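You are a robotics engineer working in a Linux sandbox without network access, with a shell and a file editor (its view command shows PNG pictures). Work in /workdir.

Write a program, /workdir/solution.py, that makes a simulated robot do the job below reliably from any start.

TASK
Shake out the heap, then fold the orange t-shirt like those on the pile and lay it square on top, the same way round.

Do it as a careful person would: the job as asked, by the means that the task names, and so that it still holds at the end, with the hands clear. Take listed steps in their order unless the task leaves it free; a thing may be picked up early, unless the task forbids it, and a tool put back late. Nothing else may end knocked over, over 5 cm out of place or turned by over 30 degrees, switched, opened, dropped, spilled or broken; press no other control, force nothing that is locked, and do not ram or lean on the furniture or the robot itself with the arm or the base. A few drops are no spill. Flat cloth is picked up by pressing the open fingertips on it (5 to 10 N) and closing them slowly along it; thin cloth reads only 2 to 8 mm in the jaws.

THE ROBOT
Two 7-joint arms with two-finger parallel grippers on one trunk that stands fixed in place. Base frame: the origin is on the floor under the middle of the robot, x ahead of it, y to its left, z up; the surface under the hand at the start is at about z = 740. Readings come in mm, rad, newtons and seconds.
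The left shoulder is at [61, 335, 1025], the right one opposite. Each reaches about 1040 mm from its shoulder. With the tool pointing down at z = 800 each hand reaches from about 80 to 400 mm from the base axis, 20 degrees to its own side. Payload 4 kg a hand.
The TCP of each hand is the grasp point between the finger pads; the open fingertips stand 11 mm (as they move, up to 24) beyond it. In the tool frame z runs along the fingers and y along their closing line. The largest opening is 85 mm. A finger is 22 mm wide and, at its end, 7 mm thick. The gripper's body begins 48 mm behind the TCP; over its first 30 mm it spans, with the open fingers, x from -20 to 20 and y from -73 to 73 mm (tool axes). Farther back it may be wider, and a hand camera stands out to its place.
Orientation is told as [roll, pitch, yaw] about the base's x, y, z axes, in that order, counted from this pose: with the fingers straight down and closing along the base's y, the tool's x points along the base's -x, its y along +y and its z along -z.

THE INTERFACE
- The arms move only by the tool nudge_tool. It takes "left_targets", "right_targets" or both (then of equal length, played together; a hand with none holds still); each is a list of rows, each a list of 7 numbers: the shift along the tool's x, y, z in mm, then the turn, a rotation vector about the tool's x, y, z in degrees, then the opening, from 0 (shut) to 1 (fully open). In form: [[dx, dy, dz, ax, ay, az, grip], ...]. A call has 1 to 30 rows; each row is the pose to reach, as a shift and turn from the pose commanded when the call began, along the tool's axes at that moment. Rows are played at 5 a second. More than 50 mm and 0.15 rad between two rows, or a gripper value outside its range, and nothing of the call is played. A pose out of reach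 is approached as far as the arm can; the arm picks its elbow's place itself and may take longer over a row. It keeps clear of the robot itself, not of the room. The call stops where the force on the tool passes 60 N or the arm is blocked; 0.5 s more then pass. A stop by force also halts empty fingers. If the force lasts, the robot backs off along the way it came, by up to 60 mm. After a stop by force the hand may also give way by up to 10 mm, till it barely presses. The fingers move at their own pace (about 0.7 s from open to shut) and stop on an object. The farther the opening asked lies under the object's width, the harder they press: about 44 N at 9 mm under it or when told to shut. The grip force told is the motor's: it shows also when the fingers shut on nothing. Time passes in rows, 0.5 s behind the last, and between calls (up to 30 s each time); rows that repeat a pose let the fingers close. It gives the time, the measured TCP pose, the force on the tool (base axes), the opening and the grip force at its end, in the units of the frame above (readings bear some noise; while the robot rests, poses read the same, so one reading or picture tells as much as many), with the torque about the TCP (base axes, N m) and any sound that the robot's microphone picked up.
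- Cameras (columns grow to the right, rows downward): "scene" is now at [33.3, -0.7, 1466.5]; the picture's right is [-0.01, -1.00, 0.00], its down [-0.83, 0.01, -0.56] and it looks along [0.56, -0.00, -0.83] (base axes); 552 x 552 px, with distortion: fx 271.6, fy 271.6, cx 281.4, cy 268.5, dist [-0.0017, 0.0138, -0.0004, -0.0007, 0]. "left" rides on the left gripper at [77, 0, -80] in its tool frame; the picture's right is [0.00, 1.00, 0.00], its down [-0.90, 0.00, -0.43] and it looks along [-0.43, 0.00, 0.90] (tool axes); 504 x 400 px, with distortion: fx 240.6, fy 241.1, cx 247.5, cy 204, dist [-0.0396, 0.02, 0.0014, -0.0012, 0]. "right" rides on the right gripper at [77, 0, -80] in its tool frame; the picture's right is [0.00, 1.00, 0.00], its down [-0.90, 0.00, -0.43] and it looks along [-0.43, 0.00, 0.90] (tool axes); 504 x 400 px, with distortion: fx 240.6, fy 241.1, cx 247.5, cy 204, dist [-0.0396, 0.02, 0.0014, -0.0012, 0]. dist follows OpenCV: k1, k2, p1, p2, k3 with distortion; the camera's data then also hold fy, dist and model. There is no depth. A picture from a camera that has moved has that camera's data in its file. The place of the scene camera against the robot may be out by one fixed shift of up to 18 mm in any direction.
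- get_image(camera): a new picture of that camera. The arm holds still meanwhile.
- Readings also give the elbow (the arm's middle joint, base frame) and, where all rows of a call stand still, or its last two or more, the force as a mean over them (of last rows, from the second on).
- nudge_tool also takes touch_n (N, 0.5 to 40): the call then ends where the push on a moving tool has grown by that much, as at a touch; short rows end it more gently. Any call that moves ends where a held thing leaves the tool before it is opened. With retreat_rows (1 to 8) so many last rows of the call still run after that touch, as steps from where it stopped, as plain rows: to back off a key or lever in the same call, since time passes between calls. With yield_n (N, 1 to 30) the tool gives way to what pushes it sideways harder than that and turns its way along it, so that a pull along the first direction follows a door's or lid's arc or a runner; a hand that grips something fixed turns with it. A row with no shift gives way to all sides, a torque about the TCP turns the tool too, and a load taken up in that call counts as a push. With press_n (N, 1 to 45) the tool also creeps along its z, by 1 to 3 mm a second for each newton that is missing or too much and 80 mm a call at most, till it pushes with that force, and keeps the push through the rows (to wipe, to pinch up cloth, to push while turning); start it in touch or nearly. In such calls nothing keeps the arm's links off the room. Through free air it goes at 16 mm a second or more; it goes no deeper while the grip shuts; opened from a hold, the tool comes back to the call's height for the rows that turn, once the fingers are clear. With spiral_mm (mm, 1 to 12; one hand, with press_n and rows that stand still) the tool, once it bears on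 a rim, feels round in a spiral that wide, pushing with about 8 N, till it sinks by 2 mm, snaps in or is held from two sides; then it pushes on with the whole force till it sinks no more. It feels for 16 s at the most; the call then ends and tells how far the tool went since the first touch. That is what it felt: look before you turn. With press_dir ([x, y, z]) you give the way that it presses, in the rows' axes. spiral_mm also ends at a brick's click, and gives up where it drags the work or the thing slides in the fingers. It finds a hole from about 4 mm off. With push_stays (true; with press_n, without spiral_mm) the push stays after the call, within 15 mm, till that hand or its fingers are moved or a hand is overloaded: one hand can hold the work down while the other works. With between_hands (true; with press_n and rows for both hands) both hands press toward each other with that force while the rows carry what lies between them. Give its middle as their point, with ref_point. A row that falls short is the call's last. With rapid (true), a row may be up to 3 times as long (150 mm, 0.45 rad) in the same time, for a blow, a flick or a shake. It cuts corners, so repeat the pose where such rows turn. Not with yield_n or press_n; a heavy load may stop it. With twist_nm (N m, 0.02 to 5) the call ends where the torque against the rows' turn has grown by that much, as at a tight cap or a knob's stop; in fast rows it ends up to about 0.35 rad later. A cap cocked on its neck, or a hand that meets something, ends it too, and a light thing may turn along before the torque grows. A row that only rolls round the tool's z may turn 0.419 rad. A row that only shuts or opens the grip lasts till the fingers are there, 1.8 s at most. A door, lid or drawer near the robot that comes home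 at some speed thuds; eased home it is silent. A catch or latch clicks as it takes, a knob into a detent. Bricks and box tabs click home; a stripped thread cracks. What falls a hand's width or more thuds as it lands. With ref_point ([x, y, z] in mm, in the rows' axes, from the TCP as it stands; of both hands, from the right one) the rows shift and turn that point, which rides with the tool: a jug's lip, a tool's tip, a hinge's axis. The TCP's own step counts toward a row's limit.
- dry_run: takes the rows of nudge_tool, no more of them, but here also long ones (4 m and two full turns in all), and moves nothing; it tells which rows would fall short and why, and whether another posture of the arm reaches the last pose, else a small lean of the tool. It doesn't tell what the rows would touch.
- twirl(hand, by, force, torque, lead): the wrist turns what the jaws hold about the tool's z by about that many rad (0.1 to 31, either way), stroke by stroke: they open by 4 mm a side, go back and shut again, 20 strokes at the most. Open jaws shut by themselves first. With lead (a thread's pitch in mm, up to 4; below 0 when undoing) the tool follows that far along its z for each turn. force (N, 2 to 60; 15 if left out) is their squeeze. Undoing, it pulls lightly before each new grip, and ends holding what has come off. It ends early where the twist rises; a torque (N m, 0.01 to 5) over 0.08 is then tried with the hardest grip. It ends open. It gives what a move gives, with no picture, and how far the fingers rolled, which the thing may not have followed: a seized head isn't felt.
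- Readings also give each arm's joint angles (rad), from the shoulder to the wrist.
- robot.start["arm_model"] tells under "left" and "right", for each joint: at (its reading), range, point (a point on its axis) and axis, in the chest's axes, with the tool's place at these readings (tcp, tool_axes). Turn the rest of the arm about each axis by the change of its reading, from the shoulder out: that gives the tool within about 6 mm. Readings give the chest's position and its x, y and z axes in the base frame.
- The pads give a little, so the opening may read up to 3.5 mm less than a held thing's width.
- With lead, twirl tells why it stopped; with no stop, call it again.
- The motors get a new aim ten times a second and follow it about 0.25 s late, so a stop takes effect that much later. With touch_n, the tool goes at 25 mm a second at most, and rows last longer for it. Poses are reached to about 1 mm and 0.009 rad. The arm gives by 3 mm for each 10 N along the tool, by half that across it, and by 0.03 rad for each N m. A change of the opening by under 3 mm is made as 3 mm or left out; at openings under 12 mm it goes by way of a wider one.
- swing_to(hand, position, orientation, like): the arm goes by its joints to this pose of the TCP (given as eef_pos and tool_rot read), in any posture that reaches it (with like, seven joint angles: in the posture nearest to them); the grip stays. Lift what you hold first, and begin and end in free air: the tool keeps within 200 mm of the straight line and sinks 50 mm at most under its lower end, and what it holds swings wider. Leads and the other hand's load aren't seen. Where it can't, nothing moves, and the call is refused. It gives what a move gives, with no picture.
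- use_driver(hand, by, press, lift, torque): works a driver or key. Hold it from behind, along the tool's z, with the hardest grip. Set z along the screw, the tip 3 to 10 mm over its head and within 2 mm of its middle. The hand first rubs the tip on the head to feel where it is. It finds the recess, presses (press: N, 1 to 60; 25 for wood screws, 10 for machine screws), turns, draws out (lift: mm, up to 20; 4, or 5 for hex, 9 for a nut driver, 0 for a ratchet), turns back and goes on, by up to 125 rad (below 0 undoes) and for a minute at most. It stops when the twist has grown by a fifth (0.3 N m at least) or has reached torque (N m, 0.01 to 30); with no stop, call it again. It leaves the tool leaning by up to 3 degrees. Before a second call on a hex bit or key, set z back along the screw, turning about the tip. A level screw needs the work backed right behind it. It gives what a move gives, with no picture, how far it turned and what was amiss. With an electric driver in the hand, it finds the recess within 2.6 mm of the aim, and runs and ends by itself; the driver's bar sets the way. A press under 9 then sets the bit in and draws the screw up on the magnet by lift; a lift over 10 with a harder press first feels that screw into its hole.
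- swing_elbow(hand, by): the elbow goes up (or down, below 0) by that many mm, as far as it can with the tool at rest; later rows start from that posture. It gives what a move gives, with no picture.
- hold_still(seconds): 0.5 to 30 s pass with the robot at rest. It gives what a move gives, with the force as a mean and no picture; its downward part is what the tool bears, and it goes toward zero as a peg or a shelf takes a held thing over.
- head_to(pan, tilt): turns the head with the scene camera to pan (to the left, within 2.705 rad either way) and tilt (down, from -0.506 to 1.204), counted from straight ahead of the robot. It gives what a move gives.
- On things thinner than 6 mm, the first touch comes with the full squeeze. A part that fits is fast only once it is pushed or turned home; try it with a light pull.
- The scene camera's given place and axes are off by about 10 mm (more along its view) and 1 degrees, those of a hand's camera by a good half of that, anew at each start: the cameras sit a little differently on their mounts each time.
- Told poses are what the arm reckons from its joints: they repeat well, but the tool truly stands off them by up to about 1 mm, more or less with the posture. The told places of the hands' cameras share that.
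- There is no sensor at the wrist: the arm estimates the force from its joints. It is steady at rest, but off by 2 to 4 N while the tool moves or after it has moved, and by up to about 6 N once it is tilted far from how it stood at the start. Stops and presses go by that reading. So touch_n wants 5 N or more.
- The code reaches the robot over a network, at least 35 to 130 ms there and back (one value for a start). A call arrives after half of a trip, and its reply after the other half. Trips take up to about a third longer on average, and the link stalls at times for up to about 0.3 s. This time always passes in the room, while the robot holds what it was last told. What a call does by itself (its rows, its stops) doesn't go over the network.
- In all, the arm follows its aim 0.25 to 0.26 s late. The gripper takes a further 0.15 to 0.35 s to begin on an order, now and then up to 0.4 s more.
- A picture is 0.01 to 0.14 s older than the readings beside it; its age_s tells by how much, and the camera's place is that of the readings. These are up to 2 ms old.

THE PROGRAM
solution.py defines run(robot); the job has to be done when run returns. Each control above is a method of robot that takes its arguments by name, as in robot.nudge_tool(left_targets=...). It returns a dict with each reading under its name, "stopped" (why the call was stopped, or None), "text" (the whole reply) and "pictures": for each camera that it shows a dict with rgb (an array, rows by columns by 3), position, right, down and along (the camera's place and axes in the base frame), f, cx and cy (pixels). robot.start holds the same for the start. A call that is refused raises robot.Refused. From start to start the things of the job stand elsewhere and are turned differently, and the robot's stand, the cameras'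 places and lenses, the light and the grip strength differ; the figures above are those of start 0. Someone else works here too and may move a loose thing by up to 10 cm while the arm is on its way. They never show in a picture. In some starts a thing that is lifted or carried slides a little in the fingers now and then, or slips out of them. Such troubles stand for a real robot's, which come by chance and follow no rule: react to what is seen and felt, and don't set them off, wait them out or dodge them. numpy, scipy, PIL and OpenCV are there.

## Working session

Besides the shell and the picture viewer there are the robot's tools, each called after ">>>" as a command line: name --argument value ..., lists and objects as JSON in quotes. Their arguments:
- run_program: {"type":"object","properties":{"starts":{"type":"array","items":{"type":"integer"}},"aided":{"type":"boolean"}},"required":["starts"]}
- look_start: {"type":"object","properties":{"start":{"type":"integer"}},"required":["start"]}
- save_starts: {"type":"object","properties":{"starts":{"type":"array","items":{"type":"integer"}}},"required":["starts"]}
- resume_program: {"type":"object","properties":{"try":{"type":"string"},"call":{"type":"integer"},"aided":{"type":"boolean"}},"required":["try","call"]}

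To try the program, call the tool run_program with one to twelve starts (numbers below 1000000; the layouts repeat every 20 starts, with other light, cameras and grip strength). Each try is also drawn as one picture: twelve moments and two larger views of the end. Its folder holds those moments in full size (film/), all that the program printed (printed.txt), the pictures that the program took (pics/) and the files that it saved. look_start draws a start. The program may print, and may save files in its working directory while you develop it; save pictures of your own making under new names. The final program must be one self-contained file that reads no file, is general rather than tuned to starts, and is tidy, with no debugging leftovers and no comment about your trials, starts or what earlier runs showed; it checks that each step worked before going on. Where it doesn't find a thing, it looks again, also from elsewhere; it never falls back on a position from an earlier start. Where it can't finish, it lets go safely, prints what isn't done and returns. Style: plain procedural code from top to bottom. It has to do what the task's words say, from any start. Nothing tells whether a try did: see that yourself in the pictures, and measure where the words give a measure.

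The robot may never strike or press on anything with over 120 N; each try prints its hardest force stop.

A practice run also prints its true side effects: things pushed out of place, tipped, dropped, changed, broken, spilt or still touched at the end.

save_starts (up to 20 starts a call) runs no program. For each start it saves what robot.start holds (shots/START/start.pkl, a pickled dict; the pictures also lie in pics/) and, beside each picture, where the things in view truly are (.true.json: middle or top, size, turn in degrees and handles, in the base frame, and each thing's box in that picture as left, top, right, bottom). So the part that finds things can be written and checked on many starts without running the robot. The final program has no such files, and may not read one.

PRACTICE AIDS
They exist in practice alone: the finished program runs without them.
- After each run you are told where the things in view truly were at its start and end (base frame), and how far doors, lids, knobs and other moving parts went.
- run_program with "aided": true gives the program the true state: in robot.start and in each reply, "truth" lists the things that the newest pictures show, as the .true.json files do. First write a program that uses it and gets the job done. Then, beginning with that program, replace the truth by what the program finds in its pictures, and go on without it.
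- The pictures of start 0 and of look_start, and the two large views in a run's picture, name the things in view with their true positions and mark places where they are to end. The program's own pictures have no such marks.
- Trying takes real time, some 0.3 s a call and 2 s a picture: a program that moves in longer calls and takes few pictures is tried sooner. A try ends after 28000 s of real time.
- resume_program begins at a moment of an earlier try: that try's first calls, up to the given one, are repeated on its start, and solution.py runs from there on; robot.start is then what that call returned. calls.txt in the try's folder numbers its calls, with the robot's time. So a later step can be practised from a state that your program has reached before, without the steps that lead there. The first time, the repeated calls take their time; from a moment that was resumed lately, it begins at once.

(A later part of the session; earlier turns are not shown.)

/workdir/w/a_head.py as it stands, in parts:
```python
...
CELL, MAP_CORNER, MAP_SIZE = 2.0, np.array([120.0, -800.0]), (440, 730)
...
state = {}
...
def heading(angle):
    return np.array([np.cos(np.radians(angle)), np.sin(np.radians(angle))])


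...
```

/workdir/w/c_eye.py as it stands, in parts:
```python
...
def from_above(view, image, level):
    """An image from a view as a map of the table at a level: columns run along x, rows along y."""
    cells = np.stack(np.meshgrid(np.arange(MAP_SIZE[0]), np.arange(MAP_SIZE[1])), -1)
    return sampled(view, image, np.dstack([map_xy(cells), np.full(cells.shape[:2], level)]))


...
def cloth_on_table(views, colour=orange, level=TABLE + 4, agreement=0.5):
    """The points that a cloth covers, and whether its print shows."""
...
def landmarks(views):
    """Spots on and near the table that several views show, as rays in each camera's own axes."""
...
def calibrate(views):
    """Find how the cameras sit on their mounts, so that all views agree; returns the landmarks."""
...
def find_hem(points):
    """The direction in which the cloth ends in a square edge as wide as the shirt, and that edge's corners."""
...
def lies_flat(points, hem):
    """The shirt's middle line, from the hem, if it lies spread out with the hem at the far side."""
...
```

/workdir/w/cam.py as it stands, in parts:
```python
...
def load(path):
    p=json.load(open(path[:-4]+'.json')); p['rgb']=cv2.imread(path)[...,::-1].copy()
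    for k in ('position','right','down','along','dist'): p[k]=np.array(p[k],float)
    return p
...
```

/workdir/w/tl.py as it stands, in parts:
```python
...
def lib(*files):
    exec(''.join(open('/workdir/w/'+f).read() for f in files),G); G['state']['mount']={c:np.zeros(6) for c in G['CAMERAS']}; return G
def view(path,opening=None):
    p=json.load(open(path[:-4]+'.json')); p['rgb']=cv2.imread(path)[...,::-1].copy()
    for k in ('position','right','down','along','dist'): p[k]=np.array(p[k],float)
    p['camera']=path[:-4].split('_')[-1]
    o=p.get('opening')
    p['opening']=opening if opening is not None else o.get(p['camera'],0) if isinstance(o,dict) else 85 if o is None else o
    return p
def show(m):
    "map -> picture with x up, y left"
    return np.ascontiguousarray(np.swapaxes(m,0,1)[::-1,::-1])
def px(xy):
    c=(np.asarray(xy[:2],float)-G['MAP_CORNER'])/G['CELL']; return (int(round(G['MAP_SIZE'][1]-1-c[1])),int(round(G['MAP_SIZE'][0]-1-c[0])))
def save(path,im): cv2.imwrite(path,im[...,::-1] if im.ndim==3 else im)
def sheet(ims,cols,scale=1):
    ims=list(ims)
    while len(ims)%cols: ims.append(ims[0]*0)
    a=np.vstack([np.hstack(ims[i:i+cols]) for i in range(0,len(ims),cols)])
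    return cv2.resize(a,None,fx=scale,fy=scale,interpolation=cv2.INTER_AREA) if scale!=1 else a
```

```bash
cd /workdir/w; cat e_fold.py keys.py v1.py dev.py mk; cat tl.py
```

```text
# ---------------------------------------------------------------- folding

def fold_side(far, points, origin, angle):
    """Turn one side of the shirt over about a line. The far hand takes the hem, the other the sleeve."""
    near, side = OTHER[far], SIDE[far]
    along, outward = heading(angle), side * heading(angle + 90)
    corner = points[np.argmax(points @ (along + outward))]
    hem = corner - 22 * along
    hem += outward * (((points[abs((points - hem) @ along) < 8] - hem) @ outward).max() - 16)
    upper = points[(points - corner) @ along < -0.5 * SHIRT_LENGTH]
    spots = {far: hem, near: extremity(upper, outward - 0.45 * along)}
    poses = {far: pinch_pose(far, [*spots[far], TABLE + 10], angle, 0.5),
             near: pinch_pose(near, [*spots[near], TABLE + 14], angle + side * 90, 0.5, 26)}
    move({far: poses[far] + [0, 0, 170, 0, 0, 0, 0], near: poses[near] + [*(-150 * outward), 170, 0, 0, 0, 0]})
    pinch(poses, {far: -outward})
    ways = {}
    for hand, height in ((far, 18), (near, 28)):
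        start = tips(hand)[:2]
        reach = (start - origin) @ outward - FOLD_ALLOWANCE[hand == far]
        pull = 4 * along * (1 if hand == far else -1)
        ways[hand] = [tips_at(hand, [*(start + pull + reach * (np.cos(turn) - 1) * outward),
                                     TABLE + 6 + (height - 6) * turn / np.pi + 0.8 * reach * np.sin(turn)], lean=poses[hand][3:5])
                      for turn in np.radians([40, 80, 120, 155, 180])]
    move(ways, 200)
    let_go(HANDS, 0.3)
    move({hand: [shifted(hand, [*(-FOLD_SWEEP * outward), 12]), shifted(hand, [*(-FOLD_SWEEP * outward), 90])] for hand in HANDS}, 240)


def folded_edge(points, origin, angle, side):
    """The line of a folded edge, which must be straight."""
    along, _ = local(points, origin, angle)
    places, *edges = slices(points, origin, angle, along.min() + 60, along.max() - 20)
    edge = edges[side > 0]
    if np.ptp(edge - np.polyval(np.polyfit(places, edge, 1), places)) > STRAIGHT:
        raise Trouble("a side fold is crooked")
    return fitted(origin, angle, places, edge)


def fold_sides(points, line):
    """Fold both sides in to the width of the pile; returns the points of the strip."""
    width = state["pile"][3] - 4
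    origin, angle = line
    fold_side(LEFT, points, placed_on(origin, angle, 0, width / 2), angle)
    points, _ = cloth_on_table(survey(), level=TABLE + 6)
    origin, angle = folded_edge(points, origin, angle, 1)
    fold_side(RIGHT, points, placed_on(origin, angle, 0, -width), angle)
    points, _ = cloth_on_table(survey(), level=TABLE + 8)
    folded_edge(points, origin, angle, -1)
    return points


def take_shoulders(points):
    """Pinch the strip through all its layers beside the collar; returns its length below the fingers."""
    middle, angle, length, width = rectangle(points, 0)
    along, across = local(points, middle, angle)
    poses, anchors = {}, {}
    for hand in HANDS:
        side = SIDE[hand]
        if GRIP == "along":
            y = side * (width / 2 - 36)
            spot = placed_on(middle, angle, along[abs(across - y) < 12].min() + 20, y)
            poses[hand] = pinch_pose(hand, [*spot, TABLE + 16], angle - side * 90, 0.65, {LEFT: 10, RIGHT: 20}[hand])
            anchors[hand] = heading(angle)
        else:
            y = side * (width / 2 - 22)
            spot = placed_on(middle, angle, along[abs(across - y + side * 20) < 12].min() + 22, y)
            poses[hand] = pinch_pose(hand, [*spot, TABLE + 16], angle, 0.65)
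            anchors[hand] = -side * heading(angle + 90)
    move({hand: pose + [0, SIDE[hand] * 40, 170, 0, 0, 0, 0] for hand, pose in poses.items()})
    pinch(poses, anchors)
    return {hand: np.subtract(local(tips(hand)[:2], middle, angle), [-length / 2, 0]) for hand in HANDS}, angle, length


def stack(points):
    """Hang the strip by its shoulders and lay it on the pile there and back, which folds the hem under."""
    state["pile"] = middle, angle, length, _ = rectangle(cloth_on_table(look_at_pile(), teal, state["pile top"])[0], state["pile"][1])
    grips, turn, strip = take_shoulders(points)
    inset = np.mean([grips[hand][0] for hand in HANDS])
    below = strip - inset
    yaws = {hand: state["pose"][hand][5] - turn for hand in HANDS}

    def way(origin, angle, level, stops, leans):
        return {hand: [tips_at(hand, [*placed_on(origin, angle, along, grips[hand][1] + SIDE[hand] * 2), level + height],
                               angle + yaws[hand], lean=leans[hand]) for along, height in stops] for hand in HANDS}

    start = np.mean([tips(hand)[:2] - grips[hand][1] * heading(turn + 90) for hand in HANDS], axis=0)
    clear = state["pile top"] - TABLE + below + 40
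    move(way(start, turn, TABLE, [(15, 60), (130, 260), (300, 480), (330, clear)], {hand: state["pose"][hand][3:5] for hand in HANDS}), 300)
    dev("strip hangs")
    leans = {hand: (0, -20) for hand in HANDS}
    far, near = length / 2 - 4, -length / 2 + 4
    hem = near + strip - (far - near) - HEM_ALLOWANCE
    move(way(middle, angle, state["pile top"], [(hem + 15, below + 35)], leans), 220, rest=4)
    dev("over pile")
    turning = below - (hem - near)
    move(way(middle, angle, state["pile top"], [(hem - 5, below), (hem - 50, below - 35), (near - 15, turning - 10)], leans), 160)
    dev("hem laid")
    move(way(middle, angle, state["pile top"], [(near + 70, turning - 60), (far - inset - 110, 125), (far - inset - 25, 50), (far - inset, 32)], leans), 160)
    dev("top laid")
    let_go(HANDS, 0.3)
    dev("released")
    sweep = STACK_SWEEP * heading(angle)
    move({hand: [shifted(hand, [*sweep, 8]), shifted(hand, [*sweep, 80])] for hand in HANDS}, 150)


def faults():
    """What is wrong with the shirt on the pile."""
    middle, angle, length, width = state["pile"]
    points, printed = cloth_on_table(look_at_pile(), level=state["pile top"] + 14)
    along, across = local(points, middle, angle)
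    overhang = np.array([along.max(), -along.min(), across.max(), -across.min()]) - np.repeat([length, width], 2) / 2
    dev(f"overhang {overhang} fill {len(points) * CELL ** 2 / (np.ptp(along) * np.ptp(across)):.2f} printed {printed}")
    found = []
    if not printed:
        found.append("its front is not on top")
    if abs(overhang).max() > 25 or max(abs(overhang[:2].sum()), abs(overhang[2:].sum())) > 25:
        found.append("it does not match the edges of the pile")
    return found


def run(robot):
    wake_up(robot)
    for _ in range(ROUNDS):
        try:
            stack(fold_sides(*open_out()))
            amiss = faults()
        except Trouble as trouble:
            amiss = [str(trouble)]
            let_go(HANDS)
        if not amiss:
            print("The shirt is folded and lies on the pile.")
            return
        print("Not done:", "; ".join(amiss))

KEYS = {(449, 102): 0, (441, 132): 1, (436, 145): 2, (452, 84): 3, (408, 213): 4, (446, 112): 5, (430, 162): 6, (432, 156): 7, (506, 199): 8, (444, 118): 9, (448, 102): 10, (447, 110): 11, (438, 140): 12, (426, 174): 13, (434, 152): 14, (453, 84): 15, (437, 144): 16, (427, 168): 17, (428, 166): 18, (440, 134): 19}

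TRACED = "wake_up calibrate look_at_pile survey shake take_heap take_end take_lowest hold_up take_apex lay_towards take_hem turn_round lay_away fold_side folded_edge take_shoulders stack faults pinch let_go find_hem lies_flat rectangle cloth_on_table"
TIME_CAP, ROUNDS, STRAIGHT = 330, 1, 60
FOLD_ALLOWANCE, HEM_ALLOWANCE = (10, 10), 15
def dev(what):
    log("  DEV", what)
    for c in {"strip hangs": ["scene", "scene"], "over pile": ["scene"] * 3, "hem laid": ["scene", RIGHT], "top laid": CAMERAS, "released": HANDS}.get(what, []):
        picture(c)
    if what.startswith("overhang"):
        print(what)
        c = state["pile"][0]
        move({LEFT: pose_at(LEFT, [c[0], c[1] + 420, 980], -90, 0, (0, -45)), RIGHT: pose_at(RIGHT, [c[0] - 40, c[1], 1130], 0, 0, (12, 0))})
        for c in CAMERAS: picture(c)
def vary(robot):
    import pickle
    global GRIP, LAY_REST, FOLD_SWEEP, STACK_SWEEP
    k = KEYS.get(tuple(np.round(robot.start["left_eef_pos"][:2]).astype(int)), 0)
    GRIP = ("along", "across")[k % 2]; STACK_SWEEP = (25, 0)[k // 2 % 2]; FOLD_SWEEP = (0, 15)[k % 3 == 0]; LAY_REST = (4, 0)[k % 4 in (1, 2)]
    print("variant", k, GRIP, STACK_SWEEP, FOLD_SWEEP, LAY_REST); log("variant", k, GRIP, STACK_SWEEP, FOLD_SWEEP, LAY_REST)

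# ---------------------------------------------------------------- DEV
import time, json, sys, traceback
np.set_printoptions(precision=1, suppress=True, linewidth=200, threshold=24)
LOG = open("log.txt", "w")
STACK = []
def log(*a):
    print(*a, file=LOG, flush=True)
class TimeUp(BaseException):
    pass

class Spy:
    def __init__(self, robot):
        self.r = robot; self.start = robot.start; self.Refused = robot.Refused; self.n = 0; self.t0 = time.time(); self.t = 0
    def __getattr__(self, name):
        def call(**kw):
            if self.t > TIME_CAP and name != "get_image":
                raise TimeUp
            r = getattr(self.r, name)(**kw)
            self.n += 1; self.t = r.get("time_s") or self.t
            who = STACK[::-1][:2]
            s = f"#{self.n} [{self.t}|{time.time()-self.t0:.0f}] {'<'.join(who)}"
            if name == "get_image":
                s += " shot " + kw["camera"]
                p = r["pictures"][kw["camera"]]
                cv2.imwrite(f"c{self.n:03d}_{kw['camera']}.png", p["rgb"][..., ::-1])
                json.dump({k: (np.asarray(v).tolist()) for k, v in p.items() if k != "rgb"} | {"who": STACK, "t": self.t, "tips": {h: tips(h).tolist() for h in HANDS}, "opening": {h: state["reading"][h + "_opening"] for h in HANDS}, "truth": r.get("truth"), "mount": {c: state["mount"][c].tolist() for c in CAMERAS}}, open(f"c{self.n:03d}_{kw['camera']}.json", "w"))
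                for t in r.get("truth") or []:
                    state.setdefault("truth", {})[t["name"]] = t
                    if "orange" in t["name"] and "own_corners" in t:
                        s += f" own {np.array(t['own_corners'], int).tolist()} neck {t['neck']} open {t['lies_open']} top {t['top_z']}"
            elif "left_eef_pos" in r:
                state["reading"] = r
                for h in HANDS:
                    if name != "nudge_tool" or h + "_targets" in kw:
                        s += f" |{h[0]} {measured(h).round().astype(int).tolist()} F{np.round(r[h+'_contact_force']).astype(int).tolist()} o{r[h+'_opening']} g{r[h+'_grasp_force']:.0f}"
                if name == "nudge_tool": s += f" rows {len(kw.get('left_targets') or kw.get('right_targets'))}"
                if r["right_elbow"][1] < -520: s += f" ELBOW {r['right_elbow']}"
                extra = [l[:190] for l in r["text"].split("\n") if not l.startswith(("left_", "right_", "chest", "head", "time", "left j", "right j", "truth", "stops so", "hardest"))]
                if extra: s += f"\n      !! {extra} J {r['left_joint angles']} {r['right_joint angles']}"
            log(s)
            return r
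        return call

def brief(v):
    if isinstance(v, np.ndarray) and v.size > 24: return f"<{len(v)} pts {v.min(0)}..{v.max(0)}>"
    if isinstance(v, dict): return "{" + ", ".join(f"{k}: {brief(x)}" for k, x in v.items()) + "}" if "rgb" not in v else "view"
    if isinstance(v, (tuple, list)): return "(" + ", ".join(brief(x) for x in v) + ")"
    if isinstance(v, (float, np.floating)): return f"{v:.1f}"
    return str(v)

def traced(f):
    def g(*a, **k):
        STACK.append(f.__name__)
        try:
            if f.__name__ in ARGS: log(f"  > {f.__name__}{brief(a)}")
            r = f(*a, **k)
            if r is not None and f.__name__ not in ("survey", "look_at_pile"): log(f"  < {f.__name__} = {brief(r)}" + (f" span {span():.0f}" if f.__name__ == "hold_up" else ""))
            return r
        except Trouble as e:
            if not getattr(e, "seen", 0): e.seen = 1; log(f"  TROUBLE in {f.__name__}: {e}")
            raise
        finally:
            STACK.pop()
    return g
ARGS = "take_apex lay_towards fold_side take_hem take_lowest pinch".split()
for _n in TRACED.split():
    globals()[_n] = traced(globals()[_n])

_run = run
def run(robot):
    vary(robot)
    try:
        _run(Spy(robot))
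    except TimeUp:
        print("TIME CAP")
    except Exception:
        traceback.print_exc(file=LOG); print(traceback.format_exc()[-600:])
    log("mount", state["mount"], "pile", brief(state.get("pile")), state.get("pile top"), "truth", state.get("truth", {}).get("folded teal t-shirt"))
#!/bin/bash
cd /workdir/w; cat "$@" > ../solution.py; python3 -m py_compile ../solution.py && date
import numpy as np,cv2,json,glob,os,sys,time,pickle
G={}
def lib(*files):
    exec(''.join(open('/workdir/w/'+f).read() for f in files),G); G['state']['mount']={c:np.zeros(6) for c in G['CAMERAS']}; return G
def view(path,opening=None):
    p=json.load(open(path[:-4]+'.json')); p['rgb']=cv2.imread(path)[...,::-1].copy()
    for k in ('position','right','down','along','dist'): p[k]=np.array(p[k],float)
    p['camera']=path[:-4].split('_')[-1]
    o=p.get('opening')
    p['opening']=opening if opening is not None else o.get(p['camera'],0) if isinstance(o,dict) else 85 if o is None else o
    return p
def show(m):
    "map -> picture with x up, y left"
    return np.ascontiguousarray(np.swapaxes(m,0,1)[::-1,::-1])
def px(xy):
    c=(np.asarray(xy[:2],float)-G['MAP_CORNER'])/G['CELL']; return (int(round(G['MAP_SIZE'][1]-1-c[1])),int(round(G['MAP_SIZE'][0]-1-c[0])))
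def save(path,im): cv2.imwrite(path,im[...,::-1] if im.ndim==3 else im)
def sheet(ims,cols,scale=1):
    ims=list(ims)
    while len(ims)%cols: ims.append(ims[0]*0)
    a=np.vstack([np.hstack(ims[i:i+cols]) for i in range(0,len(ims),cols)])
    return cv2.resize(a,None,fx=scale,fy=scale,interpolation=cv2.INTER_AREA) if scale!=1 else a
```

```bash
cd /workdir/w; cat fake.py kin.py sheet.py; cat tmp/f5.py; ls tmp; ls ../runs; ls ../runs/007_start6 ../runs/006_start6 2>/dev/null | head -100
```

```text
"""kinematic stand-in for the robot, to check rows before a real try"""
import sys,os,numpy as np,pickle
sys.path.insert(0,'/workdir/w')
import kin
from scipy.spatial.transform import Rotation as Rot
class Fake:
    class Refused(Exception): pass
    def __init__(s,start=0,q=None,truth=None,verbose=False):
        d=pickle.load(open(f'/workdir/shots/{start}/start.pkl','rb')); s.d=d; s.t=0; s.truth=truth; s.verbose=verbose
        s.q={h:np.array(d[h+'_joint angles'] if q is None else q[h],float) for h in ('left','right')}
        s.cmd={h:kin.fk(h,s.q[h])[:2] for h in s.q}; s.g={h:1.0 for h in s.q}
        s.start=dict(d,**s.read()); s.start['pictures']=d['pictures']; s.pic=None
    def read(s,text=''):
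        r={'stopped':None,'text':'time_s'+text,'time_s':round(s.t,1),'pictures':{},'truth':s.truth}
        for h in s.q:
            P,R,pts=kin.fk(h,s.q[h])
            r.update({h+'_eef_pos':P.round(1).tolist(),h+'_tool_rot':Rot.from_matrix(R@kin.R0).as_euler('xyz').tolist(),h+'_contact_force':[0,0,0],h+'_opening':round(max(3.2,85*s.g[h]),1),h+'_grasp_force':0,h+'_joint angles':s.q[h].round(2).tolist(),h+'_elbow':pts[3].round().tolist()})
        return r
    def caps(s,h):
        P,R,pts=kin.fk(h,s.q[h])
        return [('upper',pts[1],pts[3],55),('fore',pts[3],pts[5],50),('wrist',pts[5],P-150*R[:,2],46),('grip',P-140*R[:,2],P-60*R[:,2],45),('jaw',P-60*R[:,2]-55*R[:,1],P-60*R[:,2]+55*R[:,1],20),('cam',P-80*R[:,2]+77*R[:,0],P-160*R[:,2]+60*R[:,0],25)]
    def gap(s):
        t=np.linspace(0,1,12)[:,None]; best=(1e9,)
        A,B=s.caps('left'),s.caps('right')
        H=[('head',np.array([0,0,700.]),np.array([20,0,1480.]),55)]
        for X,Y in ((A,B),(A,H),(B,H)):
            for n,a,b,r in X:
                for m,c,d,k in Y:
                    g=np.linalg.norm((a+t*(b-a))[:,None]-(c+t*(d-c))[None],axis=2).min()-r-k
                    if g<best[0]: best=(round(g),n,m)
        return best
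    def nudge_tool(s,left_targets=None,right_targets=None,rapid=False,**kw):
        T={h:t for h,t in (('left',left_targets),('right',right_targets)) if t}; text=''
        n=len(next(iter(T.values()))); assert n<=30
        base=dict(s.cmd); worst=(1e9,); wall=0
        for i in range(n):
            for h,t in T.items():
                P0,R0=base[h]; P=P0+R0@t[i][:3]; R=R0@Rot.from_rotvec(t[i][3:6],degrees=True).as_matrix()
                dp=np.linalg.norm(P-s.cmd[h][0]); da=Rot.from_matrix(R@s.cmd[h][1].T).magnitude()
                assert dp<=(150 if rapid else 50) and da<=(0.45 if rapid else 0.15),(dp,da,i)
                s.cmd[h]=(P,R); s.g[h]=t[i][6]
                q=kin.track(h,s.q[h],P,R,its=8)
                if np.linalg.norm(kin.fk(h,q)[0]-P)>3:
                    q,e,a,_=kin.ik(h,P,R,q)
                    if e>4: text+=f'\n{h} short row {i} by {e:.0f} {q.round(2)}'
                if np.abs(q-s.q[h]).max()>0.9: text+=f'\n{h} jump row {i} {q.round(2)}'
                s.q[h]=q
            worst=min(worst,s.gap()); wall=min(wall,kin.fk('right',s.q['right'])[2][3:6,1].min())
        if worst[0]<25: text+=f'\ngap {worst}'
        if wall<-540: text+=f'\nwall {wall:.0f}'
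        s.t+=0.2*n+0.7
        return s.read(text)
    def swing_to(s,hand,position,orientation,like):
        R=Rot.from_euler('xyz',orientation).as_matrix()@kin.R0
        s.q[hand],e,a,_=kin.ik(hand,np.array(position),R,np.array(like)); s.cmd[hand]=(np.array(position),R); s.t+=7
        return s.read()
    def head_to(s,**k): return s.read()
    def hold_still(s,**k): return s.read()
    def swing_elbow(s,**k): return s.read()
    def get_image(s,camera):
        r=s.read(); r['pictures']={camera:s.pic(camera) if s.pic else s.d['pictures'][camera]}; return r
import numpy as np, pickle
from scipy.spatial.transform import Rotation as Rot
from scipy.optimize import least_squares
D=pickle.load(open('/workdir/shots/0/start.pkl','rb'))
AM=D['arm_model']; CH=np.array([0,0,1024.8])
R0=np.diag([-1.,1,-1])
def fk(h,q):
    m=AM[h]; R=np.eye(3); t=np.zeros(3); pts=[]
    for i in range(7):
        p=np.array(m['point'][i]); a=np.array(m['axis'][i]); a/=np.linalg.norm(a)
        pts.append(R@p+t+CH)
        Ri=Rot.from_rotvec(a*(q[i]-m['at'][i])).as_matrix()
        t=t+R@(p-Ri@p); R=R@Ri
    return R@np.array(m['tcp'])+t+CH, R@np.array(m['tool_axes']).T, np.array(pts)
def ik(h,p,R,q0=None,w=0.002):
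    m=AM[h]; lo,hi=np.array(m['range']).T
    q0=np.array(m['at']) if q0 is None else np.clip(q0,lo+1e-3,hi-1e-3)
    def f(q):
        P,RR,_=fk(h,q)
        return np.r_[(P-p)/300,Rot.from_matrix(RR@R.T).as_rotvec(),w*(q-q0)]
    s=least_squares(f,q0,bounds=(lo,hi))
    P,RR,pts=fk(h,s.x)
    return s.x,np.linalg.norm(P-p),np.linalg.norm(Rot.from_matrix(RR@R.T).as_rotvec()),pts
def rpy(r,p,y): return Rot.from_euler('xyz',[r,p,y],degrees=True).as_matrix()@R0
def fkj(h,q):
    m=AM[h]; R=np.eye(3); t=np.zeros(3); pts=[];axs=[]
    for i in range(7):
        p=np.array(m['point'][i]); a=np.array(m['axis'][i]); a/=np.linalg.norm(a)
        pts.append(R@p+t+CH); axs.append(R@a)
        th=q[i]-m['at'][i]; K=np.array([[0,-a[2],a[1]],[a[2],0,-a[0]],[-a[1],a[0],0]])
        Ri=np.eye(3)+np.sin(th)*K+(1-np.cos(th))*K@K
        t=t+R@(p-Ri@p); R=R@Ri
    P=R@np.array(m['tcp'])+t+CH; pts=np.array(pts); axs=np.array(axs)
    return P,R@np.array(m['tool_axes']).T,pts,np.vstack([np.cross(axs,P-pts).T/1000,axs.T])
def track(h,q,p,R,its=6,rest=None,k=0):
    q=np.array(q,float); lo,hi=np.array(AM[h]['range']).T
    for _ in range(its):
        P,RR,pts,J=fkj(h,q)
        e=np.r_[(p-P)/1000,Rot.from_matrix(R@RR.T).as_rotvec()]
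        Ji=J.T@np.linalg.inv(J@J.T+1e-5*np.eye(6))
        dq=Ji@e
        if rest is not None: dq+=(np.eye(7)-Ji@J)@(k*(rest-q))
        q=np.clip(q+dq,lo,hi)
    return q
import sys,glob,cv2,numpy as np,os
# usage: sheet.py out cols size files...
out,cols,size=sys.argv[1],int(sys.argv[2]),int(sys.argv[3])
ims=[]
for f in sys.argv[4:]:
    a=cv2.imread(f); s=size/max(a.shape[:2]); a=cv2.resize(a,None,fx=s,fy=s,interpolation=cv2.INTER_AREA if s<1 else cv2.INTER_CUBIC)
    b=np.zeros((size,size,3),np.uint8); b[:a.shape[0],:a.shape[1]]=a[:size,:size]
    parts=f.split('/'); lab=[p for p in parts if 'start' in p][:1]+[parts[-1][:-4]]
    cv2.putText(b,' '.join(lab),(3,12),0,0.42,(0,255,255),1); ims.append(b)
while len(ims)%cols: ims.append(ims[0]*0)
cv2.imwrite(out,np.vstack([np.hstack(ims[i:i+cols]) for i in range(0,len(ims),cols)]))
import sys; sys.path[:0]=['/workdir','/workdir/w']
import fake, solution
tr=[{'name':'orange t-shirt','own_corners':[[875,270,741],[875,-195,741],[380,-190,741],[380,280,741]],'neck':[245,38,743],'lies_open':.9,'top_z':760}]
r=fake.Fake(6,q={'left':[-0.471, 0.489, -1.068, 0.82, 0.586, 1.689, -0.293],'right':[-0.311, 0.579, -1.309, 0.792, 0.846, 1.782, -0.525]},truth=tr)
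solution.run(r); solution.LOG.close(); print(open('log.txt').read())
c001_scene.json
c001_scene.png
c005_left.json
c005_left.png
c006_right.json
c006_right.png
c010_scene.json
c010_scene.png
c011_left.json
c011_left.png
c011_scene.json
c011_scene.png
c012_right.json
c012_right.png
c015_scene.json
c015_scene.png
c016_left.json
c016_left.png
c017_left.json
c017_left.png
c017_right.json
c017_right.png
c018_right.json
c018_right.png
c020_scene.json
c020_scene.png
c021_left.json
c021_left.png
c025_scene.json
c025_scene.png
c030_right.json
c030_right.png
c031_left.json
c031_left.png
c033_scene.json
c033_scene.png
c034_right.json
c034_right.png
c039_scene.json
c039_scene.png
c040_left.json
c040_left.png
c041_right.json
c041_right.png
c046_left.json
c046_left.png
c047_right.json
c047_right.png
c049_scene.json
c049_scene.png
c051_scene.json
c051_scene.png
c053_scene.json
c053_scene.png
c055_scene.json
c055_scene.png
c056_right.json
c056_right.png
c057_left.json
c057_left.png
c061_scene.json
c061_scene.png
c062_right.json
c062_right.png
f5.py
log.txt
002_start4
003_start0
004_start0
004_start1
004_start4
005_start0
005_start1
005_start2
005_start3
005_start4
005_start5
005_start6
005_start7
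006_start6
007_start6
../runs/006_start6:
c001_scene.json
c001_scene.png
c005_left.json
c005_left.png
c006_right.json
c006_right.png
c011_scene.json
c011_scene.png
c015_scene.json
c015_scene.png
c016_left.json
c016_left.png
c017_right.json
c017_right.png
calls.txt
film
film.png
log.txt
pics
printed.txt
solution.py

../runs/007_start6:
c001_scene.json
c001_scene.png
c010_scene.json
c010_scene.png
c011_left.json
c011_left.png
c012_right.json
c012_right.png
c017_left.json
c017_left.png
c018_right.json
c018_right.png
c020_scene.json
c020_scene.png
c021_left.json
c021_left.png
c025_scene.json
c025_scene.png
c030_right.json
c030_right.png
c031_left.json
c031_left.png
c033_scene.json
c033_scene.png
c034_right.json
c034_right.png
c039_scene.json
c039_scene.png
c040_left.json
c040_left.png
c041_right.json
c041_right.png
c046_left.json
c046_left.png
c047_right.json
c047_right.png
c049_scene.json
c049_scene.png
c051_scene.json
c051_scene.png
c053_scene.json
c053_scene.png
c055_scene.json
c055_scene.png
c056_right.json
c056_right.png
c057_left.json
c057_left.png
c061_scene.json
c061_scene.png
c062_right.json
c062_right.png
calls.txt
film
film.png
log.txt
pics
printed.txt
solution.py
```

View /workdir/start0/pics/000_scene.png

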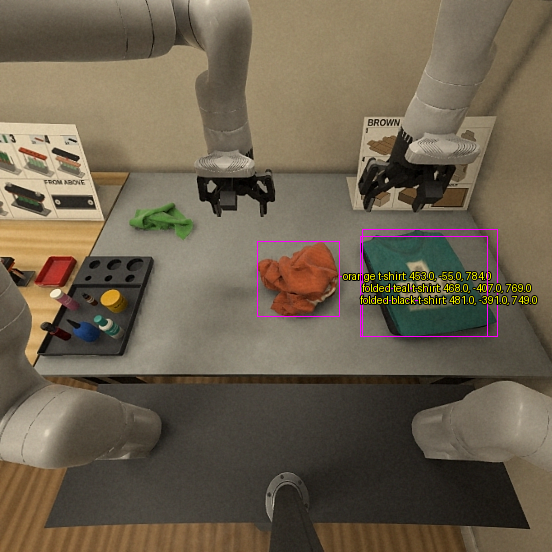

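```bash
cd /workdir/w; cat > tmp/p1.py <<'E'
import sys; sys.path.insert(0,'/workdir/w')
from tl import *
g=lib('a_head.py','b_arm.py','c_eye.py')
globals().update({k:v for k,v in g.items() if not k.startswith('__')})
R='/workdir/runs/'
def draw(pts,views,extra=None):
    im=show(from_above(views[-1],views[-1]['rgb'],744)).copy()
    m=np.zeros(MAP_SIZE[::-1],np.uint8); c=np.int32(np.round((pts-MAP_CORNER)/CELL)); m[c[:,1],c[:,0]]=1
    cs,_=cv2.findContours(show(m),cv2.RETR_EXTERNAL,cv2.CHAIN_APPROX_NONE); cv2.drawContours(im,cs,-1,(0,255,255),1)
    return im
ims=[]
sets=[[R+'007_start6/'+f for f in ('c011_left.png','c012_right.png','c010_scene.png')],
      [R+'006_start6/'+f for f in ('c016_left.png','c017_right.png','c015_scene.png')],
      [R+'007_start6/c025_scene.png']]
for k in range(8):
    fs=sorted(glob.glob(R+f'005_start{k}/c*.png'))[-3:]
    fs.sort(key=lambda f:'scene' in f)
    sets.append(fs)
for fs in sets:
    vs=[view(f) for f in fs]
    t=time.time()
    try:
        pts,pr=cloth_on_table(vs)
    except Trouble as e:
        print(fs,e); continue
    hem=find_hem(pts); line=None
    try: line=hem and lies_flat(pts,hem)
    except Trouble as e: print(e)
    print(fs[-1][-26:],len(pts)*4,pr,hem,line,round(time.time()-t,2))
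    im=draw(pts,vs)
    if hem:
        for c in hem[1]: cv2.circle(im,px(c),4,(255,0,255),2)
    if line: cv2.line(im,px(line[0]),px(line[0]-650*heading(line[1])),(0,255,0),1)
    ims.append(im[:,60:640])
save('tmp/o.png',sheet(ims,3,0.8))
E
python3 tmp/p1.py
```

```text
/007_start6/c010_scene.png 303640 False (2, [array([876., 272.]), array([ 882., -182.])]) (array([879.03812867,  43.90813772]), np.float64(0.01466483914283434)) 0.17
/006_start6/c015_scene.png 308104 False (2, [array([920., 282.]), array([ 922., -172.])]) (array([921.10758339,  51.91921485]), np.float64(1.4625369106836277)) 0.13
/007_start6/c025_scene.png 238444 False None None 0.06Traceback (most recent call last):
  File "/workdir/w/tmp/p1.py", line 23, in <module>
    pts,pr=cloth_on_table(vs)
           ~~~~~~~~~~~~~~^^^^
  File "<string>", line 317, in cloth_on_table
  File "<string>", line 302, in largest_patch
cv2.error: OpenCV(4.12.0) :-1: error: (-5:Bad argument) in function 'morphologyEx'
> Overload resolution failed:
>  - src is not a numpy array, neither a scalar
>  - Expected Ptr<cv::UMat> for argument 'src'
```

View /workdir/w/tmp/o.png

```text
The path /workdir/w/tmp/o.png does not exist. Please provide a valid path.
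```

```bash
cd /workdir/w; ls ../runs/005_start0 ../runs/005_start0/pics | head -80; cat ../runs/005_start0/calls.txt | tail -5
```

```text
../runs/005_start0:
calls.txt
film
film.png
pics
printed.txt
solution.py

../runs/005_start0/pics:
000_left.json
000_left.png
000_right.json
000_right.png
000_scene.json
000_scene.png
010_scene.json
010_scene.png
012_scene.json
012_scene.png
017_left.json
017_left.png
022_scene.json
022_scene.png
024_scene.json
024_scene.png
029_right.json
029_right.png
032_scene.json
032_scene.png
034_scene.json
034_scene.png
037_scene.json
037_scene.png
042_right.json
042_right.png
048_scene.json
048_scene.png
053_scene.json
053_scene.png
054_left.json
054_left.png
055_right.json
055_right.png
41 94.7 s nudge_tool
42 97.2 s nudge_tool
43 97.3 s get_image
44 97.4 s get_image
45 97.5 s get_image
```

```bash
cd /workdir/w; sed -i "s#005_start{k}/c\*.png#005_start{k}/pics/*.png#" tmp/p1.py; python3 tmp/p1.py
```

```text
/007_start6/c010_scene.png 303640 False (2, [array([876., 272.]), array([ 882., -182.])]) (array([879.03812867,  43.90813772]), np.float64(0.01466483914283434)) 0.16
/006_start6/c015_scene.png 308104 False (2, [array([920., 282.]), array([ 922., -172.])]) (array([921.10758339,  51.91921485]), np.float64(1.4625369106836277)) 0.13
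/007_start6/c025_scene.png 238444 False None None 0.06
_start0/pics/053_scene.png 58884 False None None 0.12
_start1/pics/054_scene.png 261752 False (12, [array([712., 344.]), array([768., -98.])]) None 0.13
_start2/pics/033_scene.png 22580 False None None 0.13
_start3/pics/053_scene.png 49684 False None None 0.13
_start4/pics/053_scene.png 45424 False None None 0.12
_start5/pics/053_scene.png 47672 False None None 0.12
_start6/pics/055_scene.png 235992 False (8, [array([674., 366.]), array([726., -90.])]) None 0.13
_start7/pics/054_scene.png 246624 False (10, [array([748., 330.]), array([816., -88.])]) None 0.12
```

View /workdir/w/tmp/o.png

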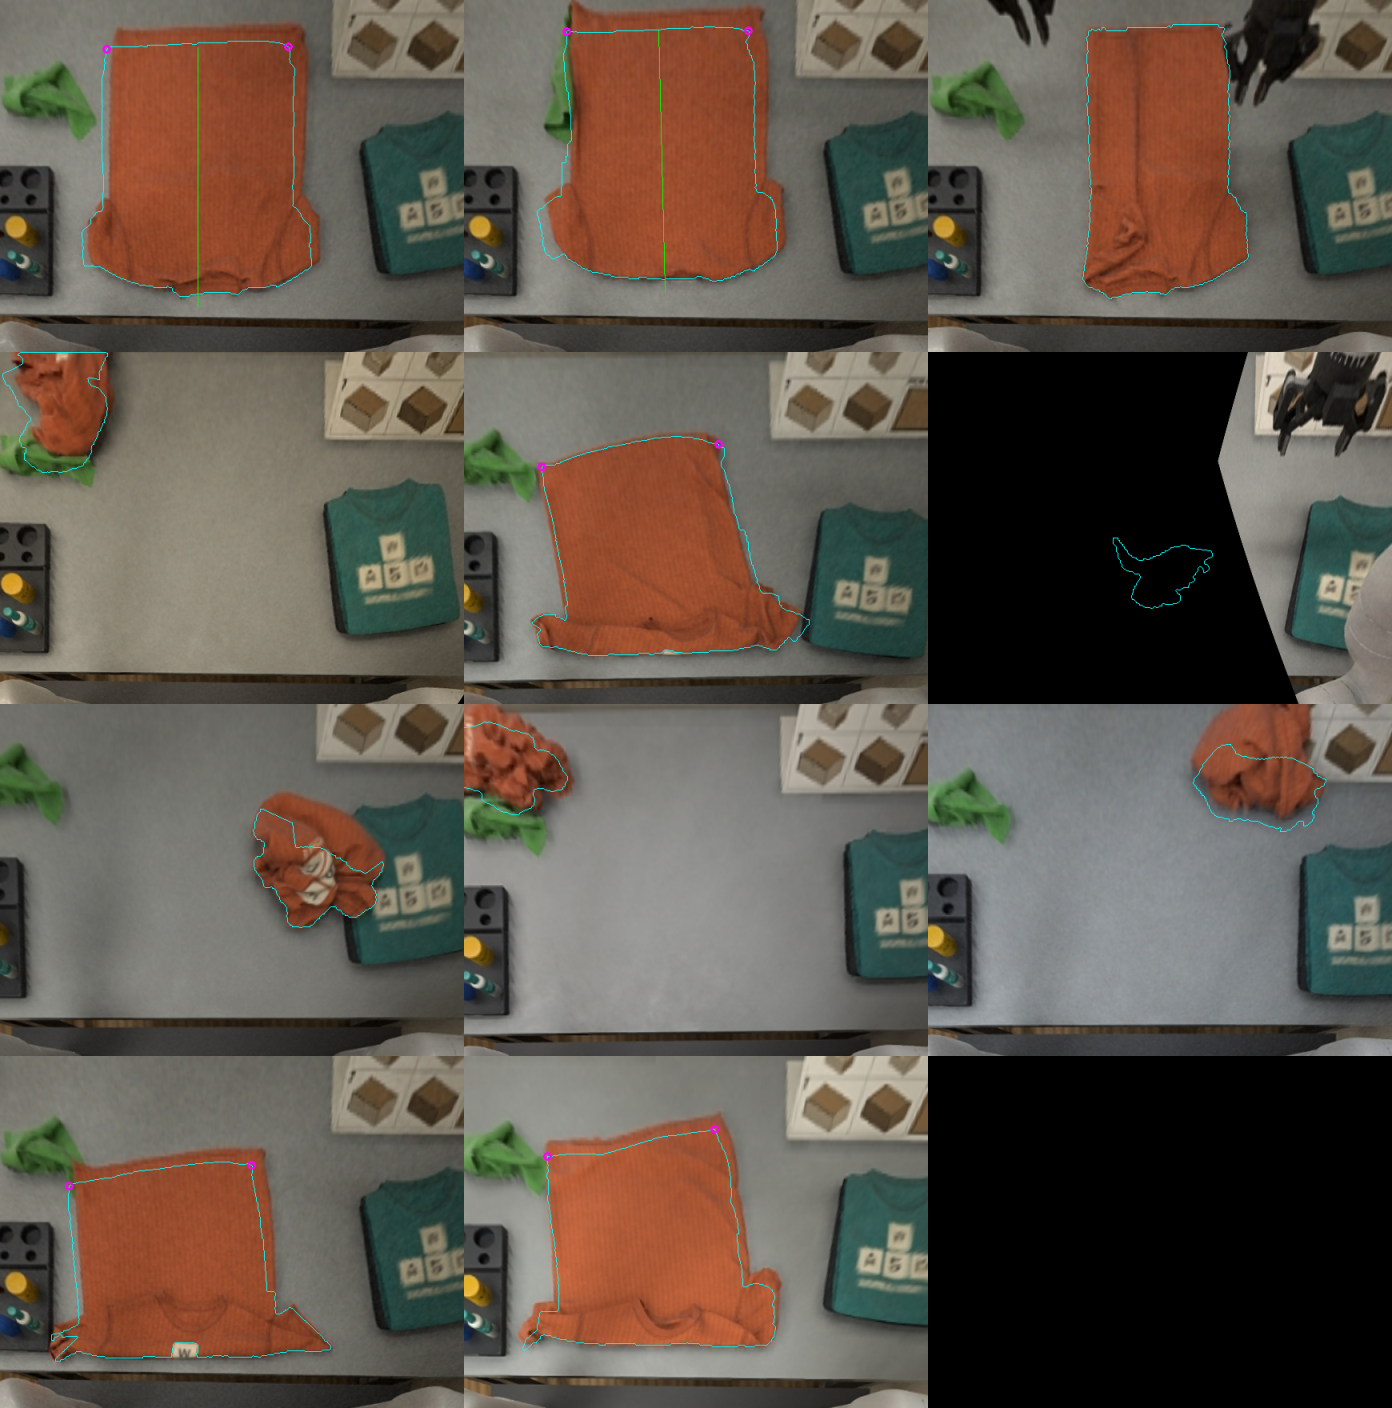

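```bash
cd /workdir/w; cat > tmp/p2.py <<'E'
import sys; sys.path.insert(0,'/workdir/w')
from tl import *
g=lib('a_head.py','b_arm.py','c_eye.py')
globals().update({k:v for k,v in g.items() if not k.startswith('__')})
R='/workdir/runs/'
fs=[R+'007_start6/'+f for f in ('c011_left.png','c012_right.png','c040_left.png','c041_right.png','c062_right.png','c010_scene.png')]
vs=[view(R+'005_start6/pics/000_left.png'),view(R+'005_start6/pics/000_right.png')]+[view(f) for f in fs]
for v in vs: print(v['camera'],v['position'].round(),v['along'].round(2),v['opening'])
save('tmp/o0.png',sheet([show(from_above(v,v['rgb'],770)) for v in vs],3,0.6))
t=time.time(); tr=landmarks(vs); print(tr.shape,tr.any(axis=2).sum(0),time.time()-t)
m=calibrate(vs); print(time.time()-t,len(m)); np.set_printoptions(precision=2,suppress=True); print(state['mount']); print(m.round())
vs=[view(R+'007_start6/'+f) for f in ('c011_left.png','c012_right.png','c010_scene.png')]
for v in vs:
    pts,pr=cloth_on_table([v]); print(v['camera'],find_hem(pts))
print(json.load(open(R+'007_start6/c010_scene.json'))['truth'])
E
python3 tmp/p2.py
```

```text
left [ 354.  162. 1148.] [ 0.43  0.   -0.9 ] 85
right [ 385. -286. 1121.] [ 0.43  0.   -0.9 ] 85
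left [ 505.  209. 1378.] [-0.01 -0.14 -0.99] 0.0
right [ 710. -127. 1380.] [ 0.15  0.19 -0.97] 0.0
left [ 507.  210. 1380.] [-0.01 -0.13 -0.99] 0.0
right [ 708. -126. 1382.] [ 0.15  0.19 -0.97] 0.0
right [ 485. -487. 1289.] [-0.27 -0.   -0.96] 0.0
scene [  40.   -0. 1474.] [ 0.62 -0.   -0.78] 0
(130, 8, 3) [ 42  47 129  51 130  53   3  70] 0.49424195289611816
1.2599217891693115 123
{'left': array([-2.96,  3.05, -3.81,  0.11, -0.04,  0.02]), 'right': array([-2.94,  7.63, -5.78,  0.2 , -0.21, -0.25]), 'scene': array([-6.01,  7.88, -5.48,  1.  ,  1.23,  0.41])}
[[ 454.  538.  762.]
 [ 458.  476.  762.]
 [ 530.  429.  752.]
 [ 359.  472.  794.]
 [ 390.  472.  793.]
 [ 493.  545.  764.]
 [ 489.  475.  761.]
 [ 521.  468.  758.]
 [ 527.  562.  758.]
 [ 743.  662.  738.]
 [ 515. -464.  774.]
 [ 405. -481.  771.]
 [ 453. -461.  773.]
 [ 438. -440.  775.]
 [ 524. -502.  774.]
 [ 445. -496.  769.]
 [ 472. -517.  772.]
 [ 474. -573.  775.]
 [ 407. -430.  774.]
 [ 429. -582.  774.]
 [ 479. -479.  771.]
 [ 367. -431.  773.]
 [ 426. -535.  772.]
 [ 454. -551.  775.]
 [ 383. -498.  769.]
 [ 405. -585.  773.]
 [ 653. -599.  766.]
 [ 455.  594.  765.]
 [ 455.  537.  762.]
 [ 543.  620.  759.]
 [ 531.  430.  751.]
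 [ 452. -463.  772.]
 [ 704.  661.  742.]
 [ 405. -480.  771.]
 [ 459.  476.  762.]
 [ 497.  600.  765.]
 [ 440. -438.  775.]
 [ 361.  471.  792.]
 [ 516. -464.  773.]
 [ 641. -377.  751.]
 [ 474. -518.  773.]
 [ 445. -495.  769.]
 [ 387.  471.  792.]
 [ 398. -425.  774.]
 [ 476. -576.  775.]
 [ 493.  545.  764.]
 [ 526. -501.  774.]
 [ 430. -581.  775.]
 [ 515.  535.  764.]
 [ 677.  475.  784.]
 [ 479. -480.  771.]
 [ 365. -430.  773.]
 [ 490.  485.  762.]
 [ 670. -517.  748.]
 [ 521.  488.  759.]
 [ 425. -536.  772.]
 [ 741.  662.  738.]
 [ 302. -387.  742.]
 [ 442. -555.  774.]
 [ 462. -541.  774.]
 [ 621.  364.  745.]
 [ 670.  479.  783.]
 [ 528.  429.  753.]
 [ 455.  595.  765.]
 [ 510.  599.  765.]
 [ 641. -377.  749.]
 [ 495.  531.  764.]
 [ 671. -521.  748.]
 [ 674.  330.  740.]
 [ 723.  425.  774.]
 [ 728.  407.  764.]
 [ 621.  362.  746.]
 [ 658.  382.  763.]
 [ 715.  455.  792.]
 [ 455.  595.  765.]
 [ 455.  537.  762.]
 [ 530.  431.  752.]
 [ 450. -461.  773.]
 [ 459.  474.  762.]
 [ 408. -482.  771.]
 [ 704.  661.  741.]
 [ 497.  600.  765.]
 [ 446. -494.  769.]
 [ 433. -440.  775.]
 [ 641. -378.  750.]
 [ 359.  472.  792.]
 [ 516. -463.  773.]
 [ 472. -518.  773.]
 [ 388.  471.  793.]
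 [ 398. -424.  774.]
 [ 474. -575.  775.]
 [ 494.  546.  764.]
 [ 524. -501.  774.]
 [ 665.  474.  784.]
 [ 431. -580.  774.]
 [ 517.  539.  758.]
 [ 478. -479.  771.]
 [ 366. -432.  772.]
 [ 502. -484.  772.]
 [ 490.  486.  762.]
 [ 670. -517.  749.]
 [ 527.  484.  758.]
 [ 426. -536.  772.]
 [ 440. -555.  774.]
 [ 743.  662.  738.]
 [ 302. -387.  742.]
 [ 621.  364.  745.]
 [ 670.  479.  783.]
 [ 529.  430.  753.]
 [ 455.  594.  765.]
 [ 499.  593.  765.]
 [ 641. -377.  749.]
 [ 494.  530.  764.]
 [ 670. -520.  749.]
 [ 688.  654.  746.]
 [ 723.  425.  772.]
 [ 621.  364.  744.]
 [ 730.  407.  764.]
 [ 660.  382.  764.]
 [ 527.  561.  758.]
 [ 521.  510.  759.]
 [ 715.  455.  793.]
 [ 648. -594.  767.]]
left (2, [array([874., 274.]), array([ 884., -178.])])
right (2, [array([872., 276.]), array([ 878., -172.])])
scene (2, [array([880., 272.]), array([ 888., -180.])])
[{'name': 'orange t-shirt', 'centre': [527.0, 48.0, 746.0], 'corners': [[305.0, 319.0, 750.0], [326.0, -234.0, 748.0], [869.0, -184.0, 743.0], [869.0, 273.0, 742.0]], 'top_z': 773.0, 'own_corners': [[863.0, 261.0, 742.0], [869.0, -184.0, 743.0], [352.0, -181.0, 741.0], [347.0, 294.0, 744.0]], 'lies_open': 0.88, 'neck': [244.0, 36.0, 742.0]}]
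```

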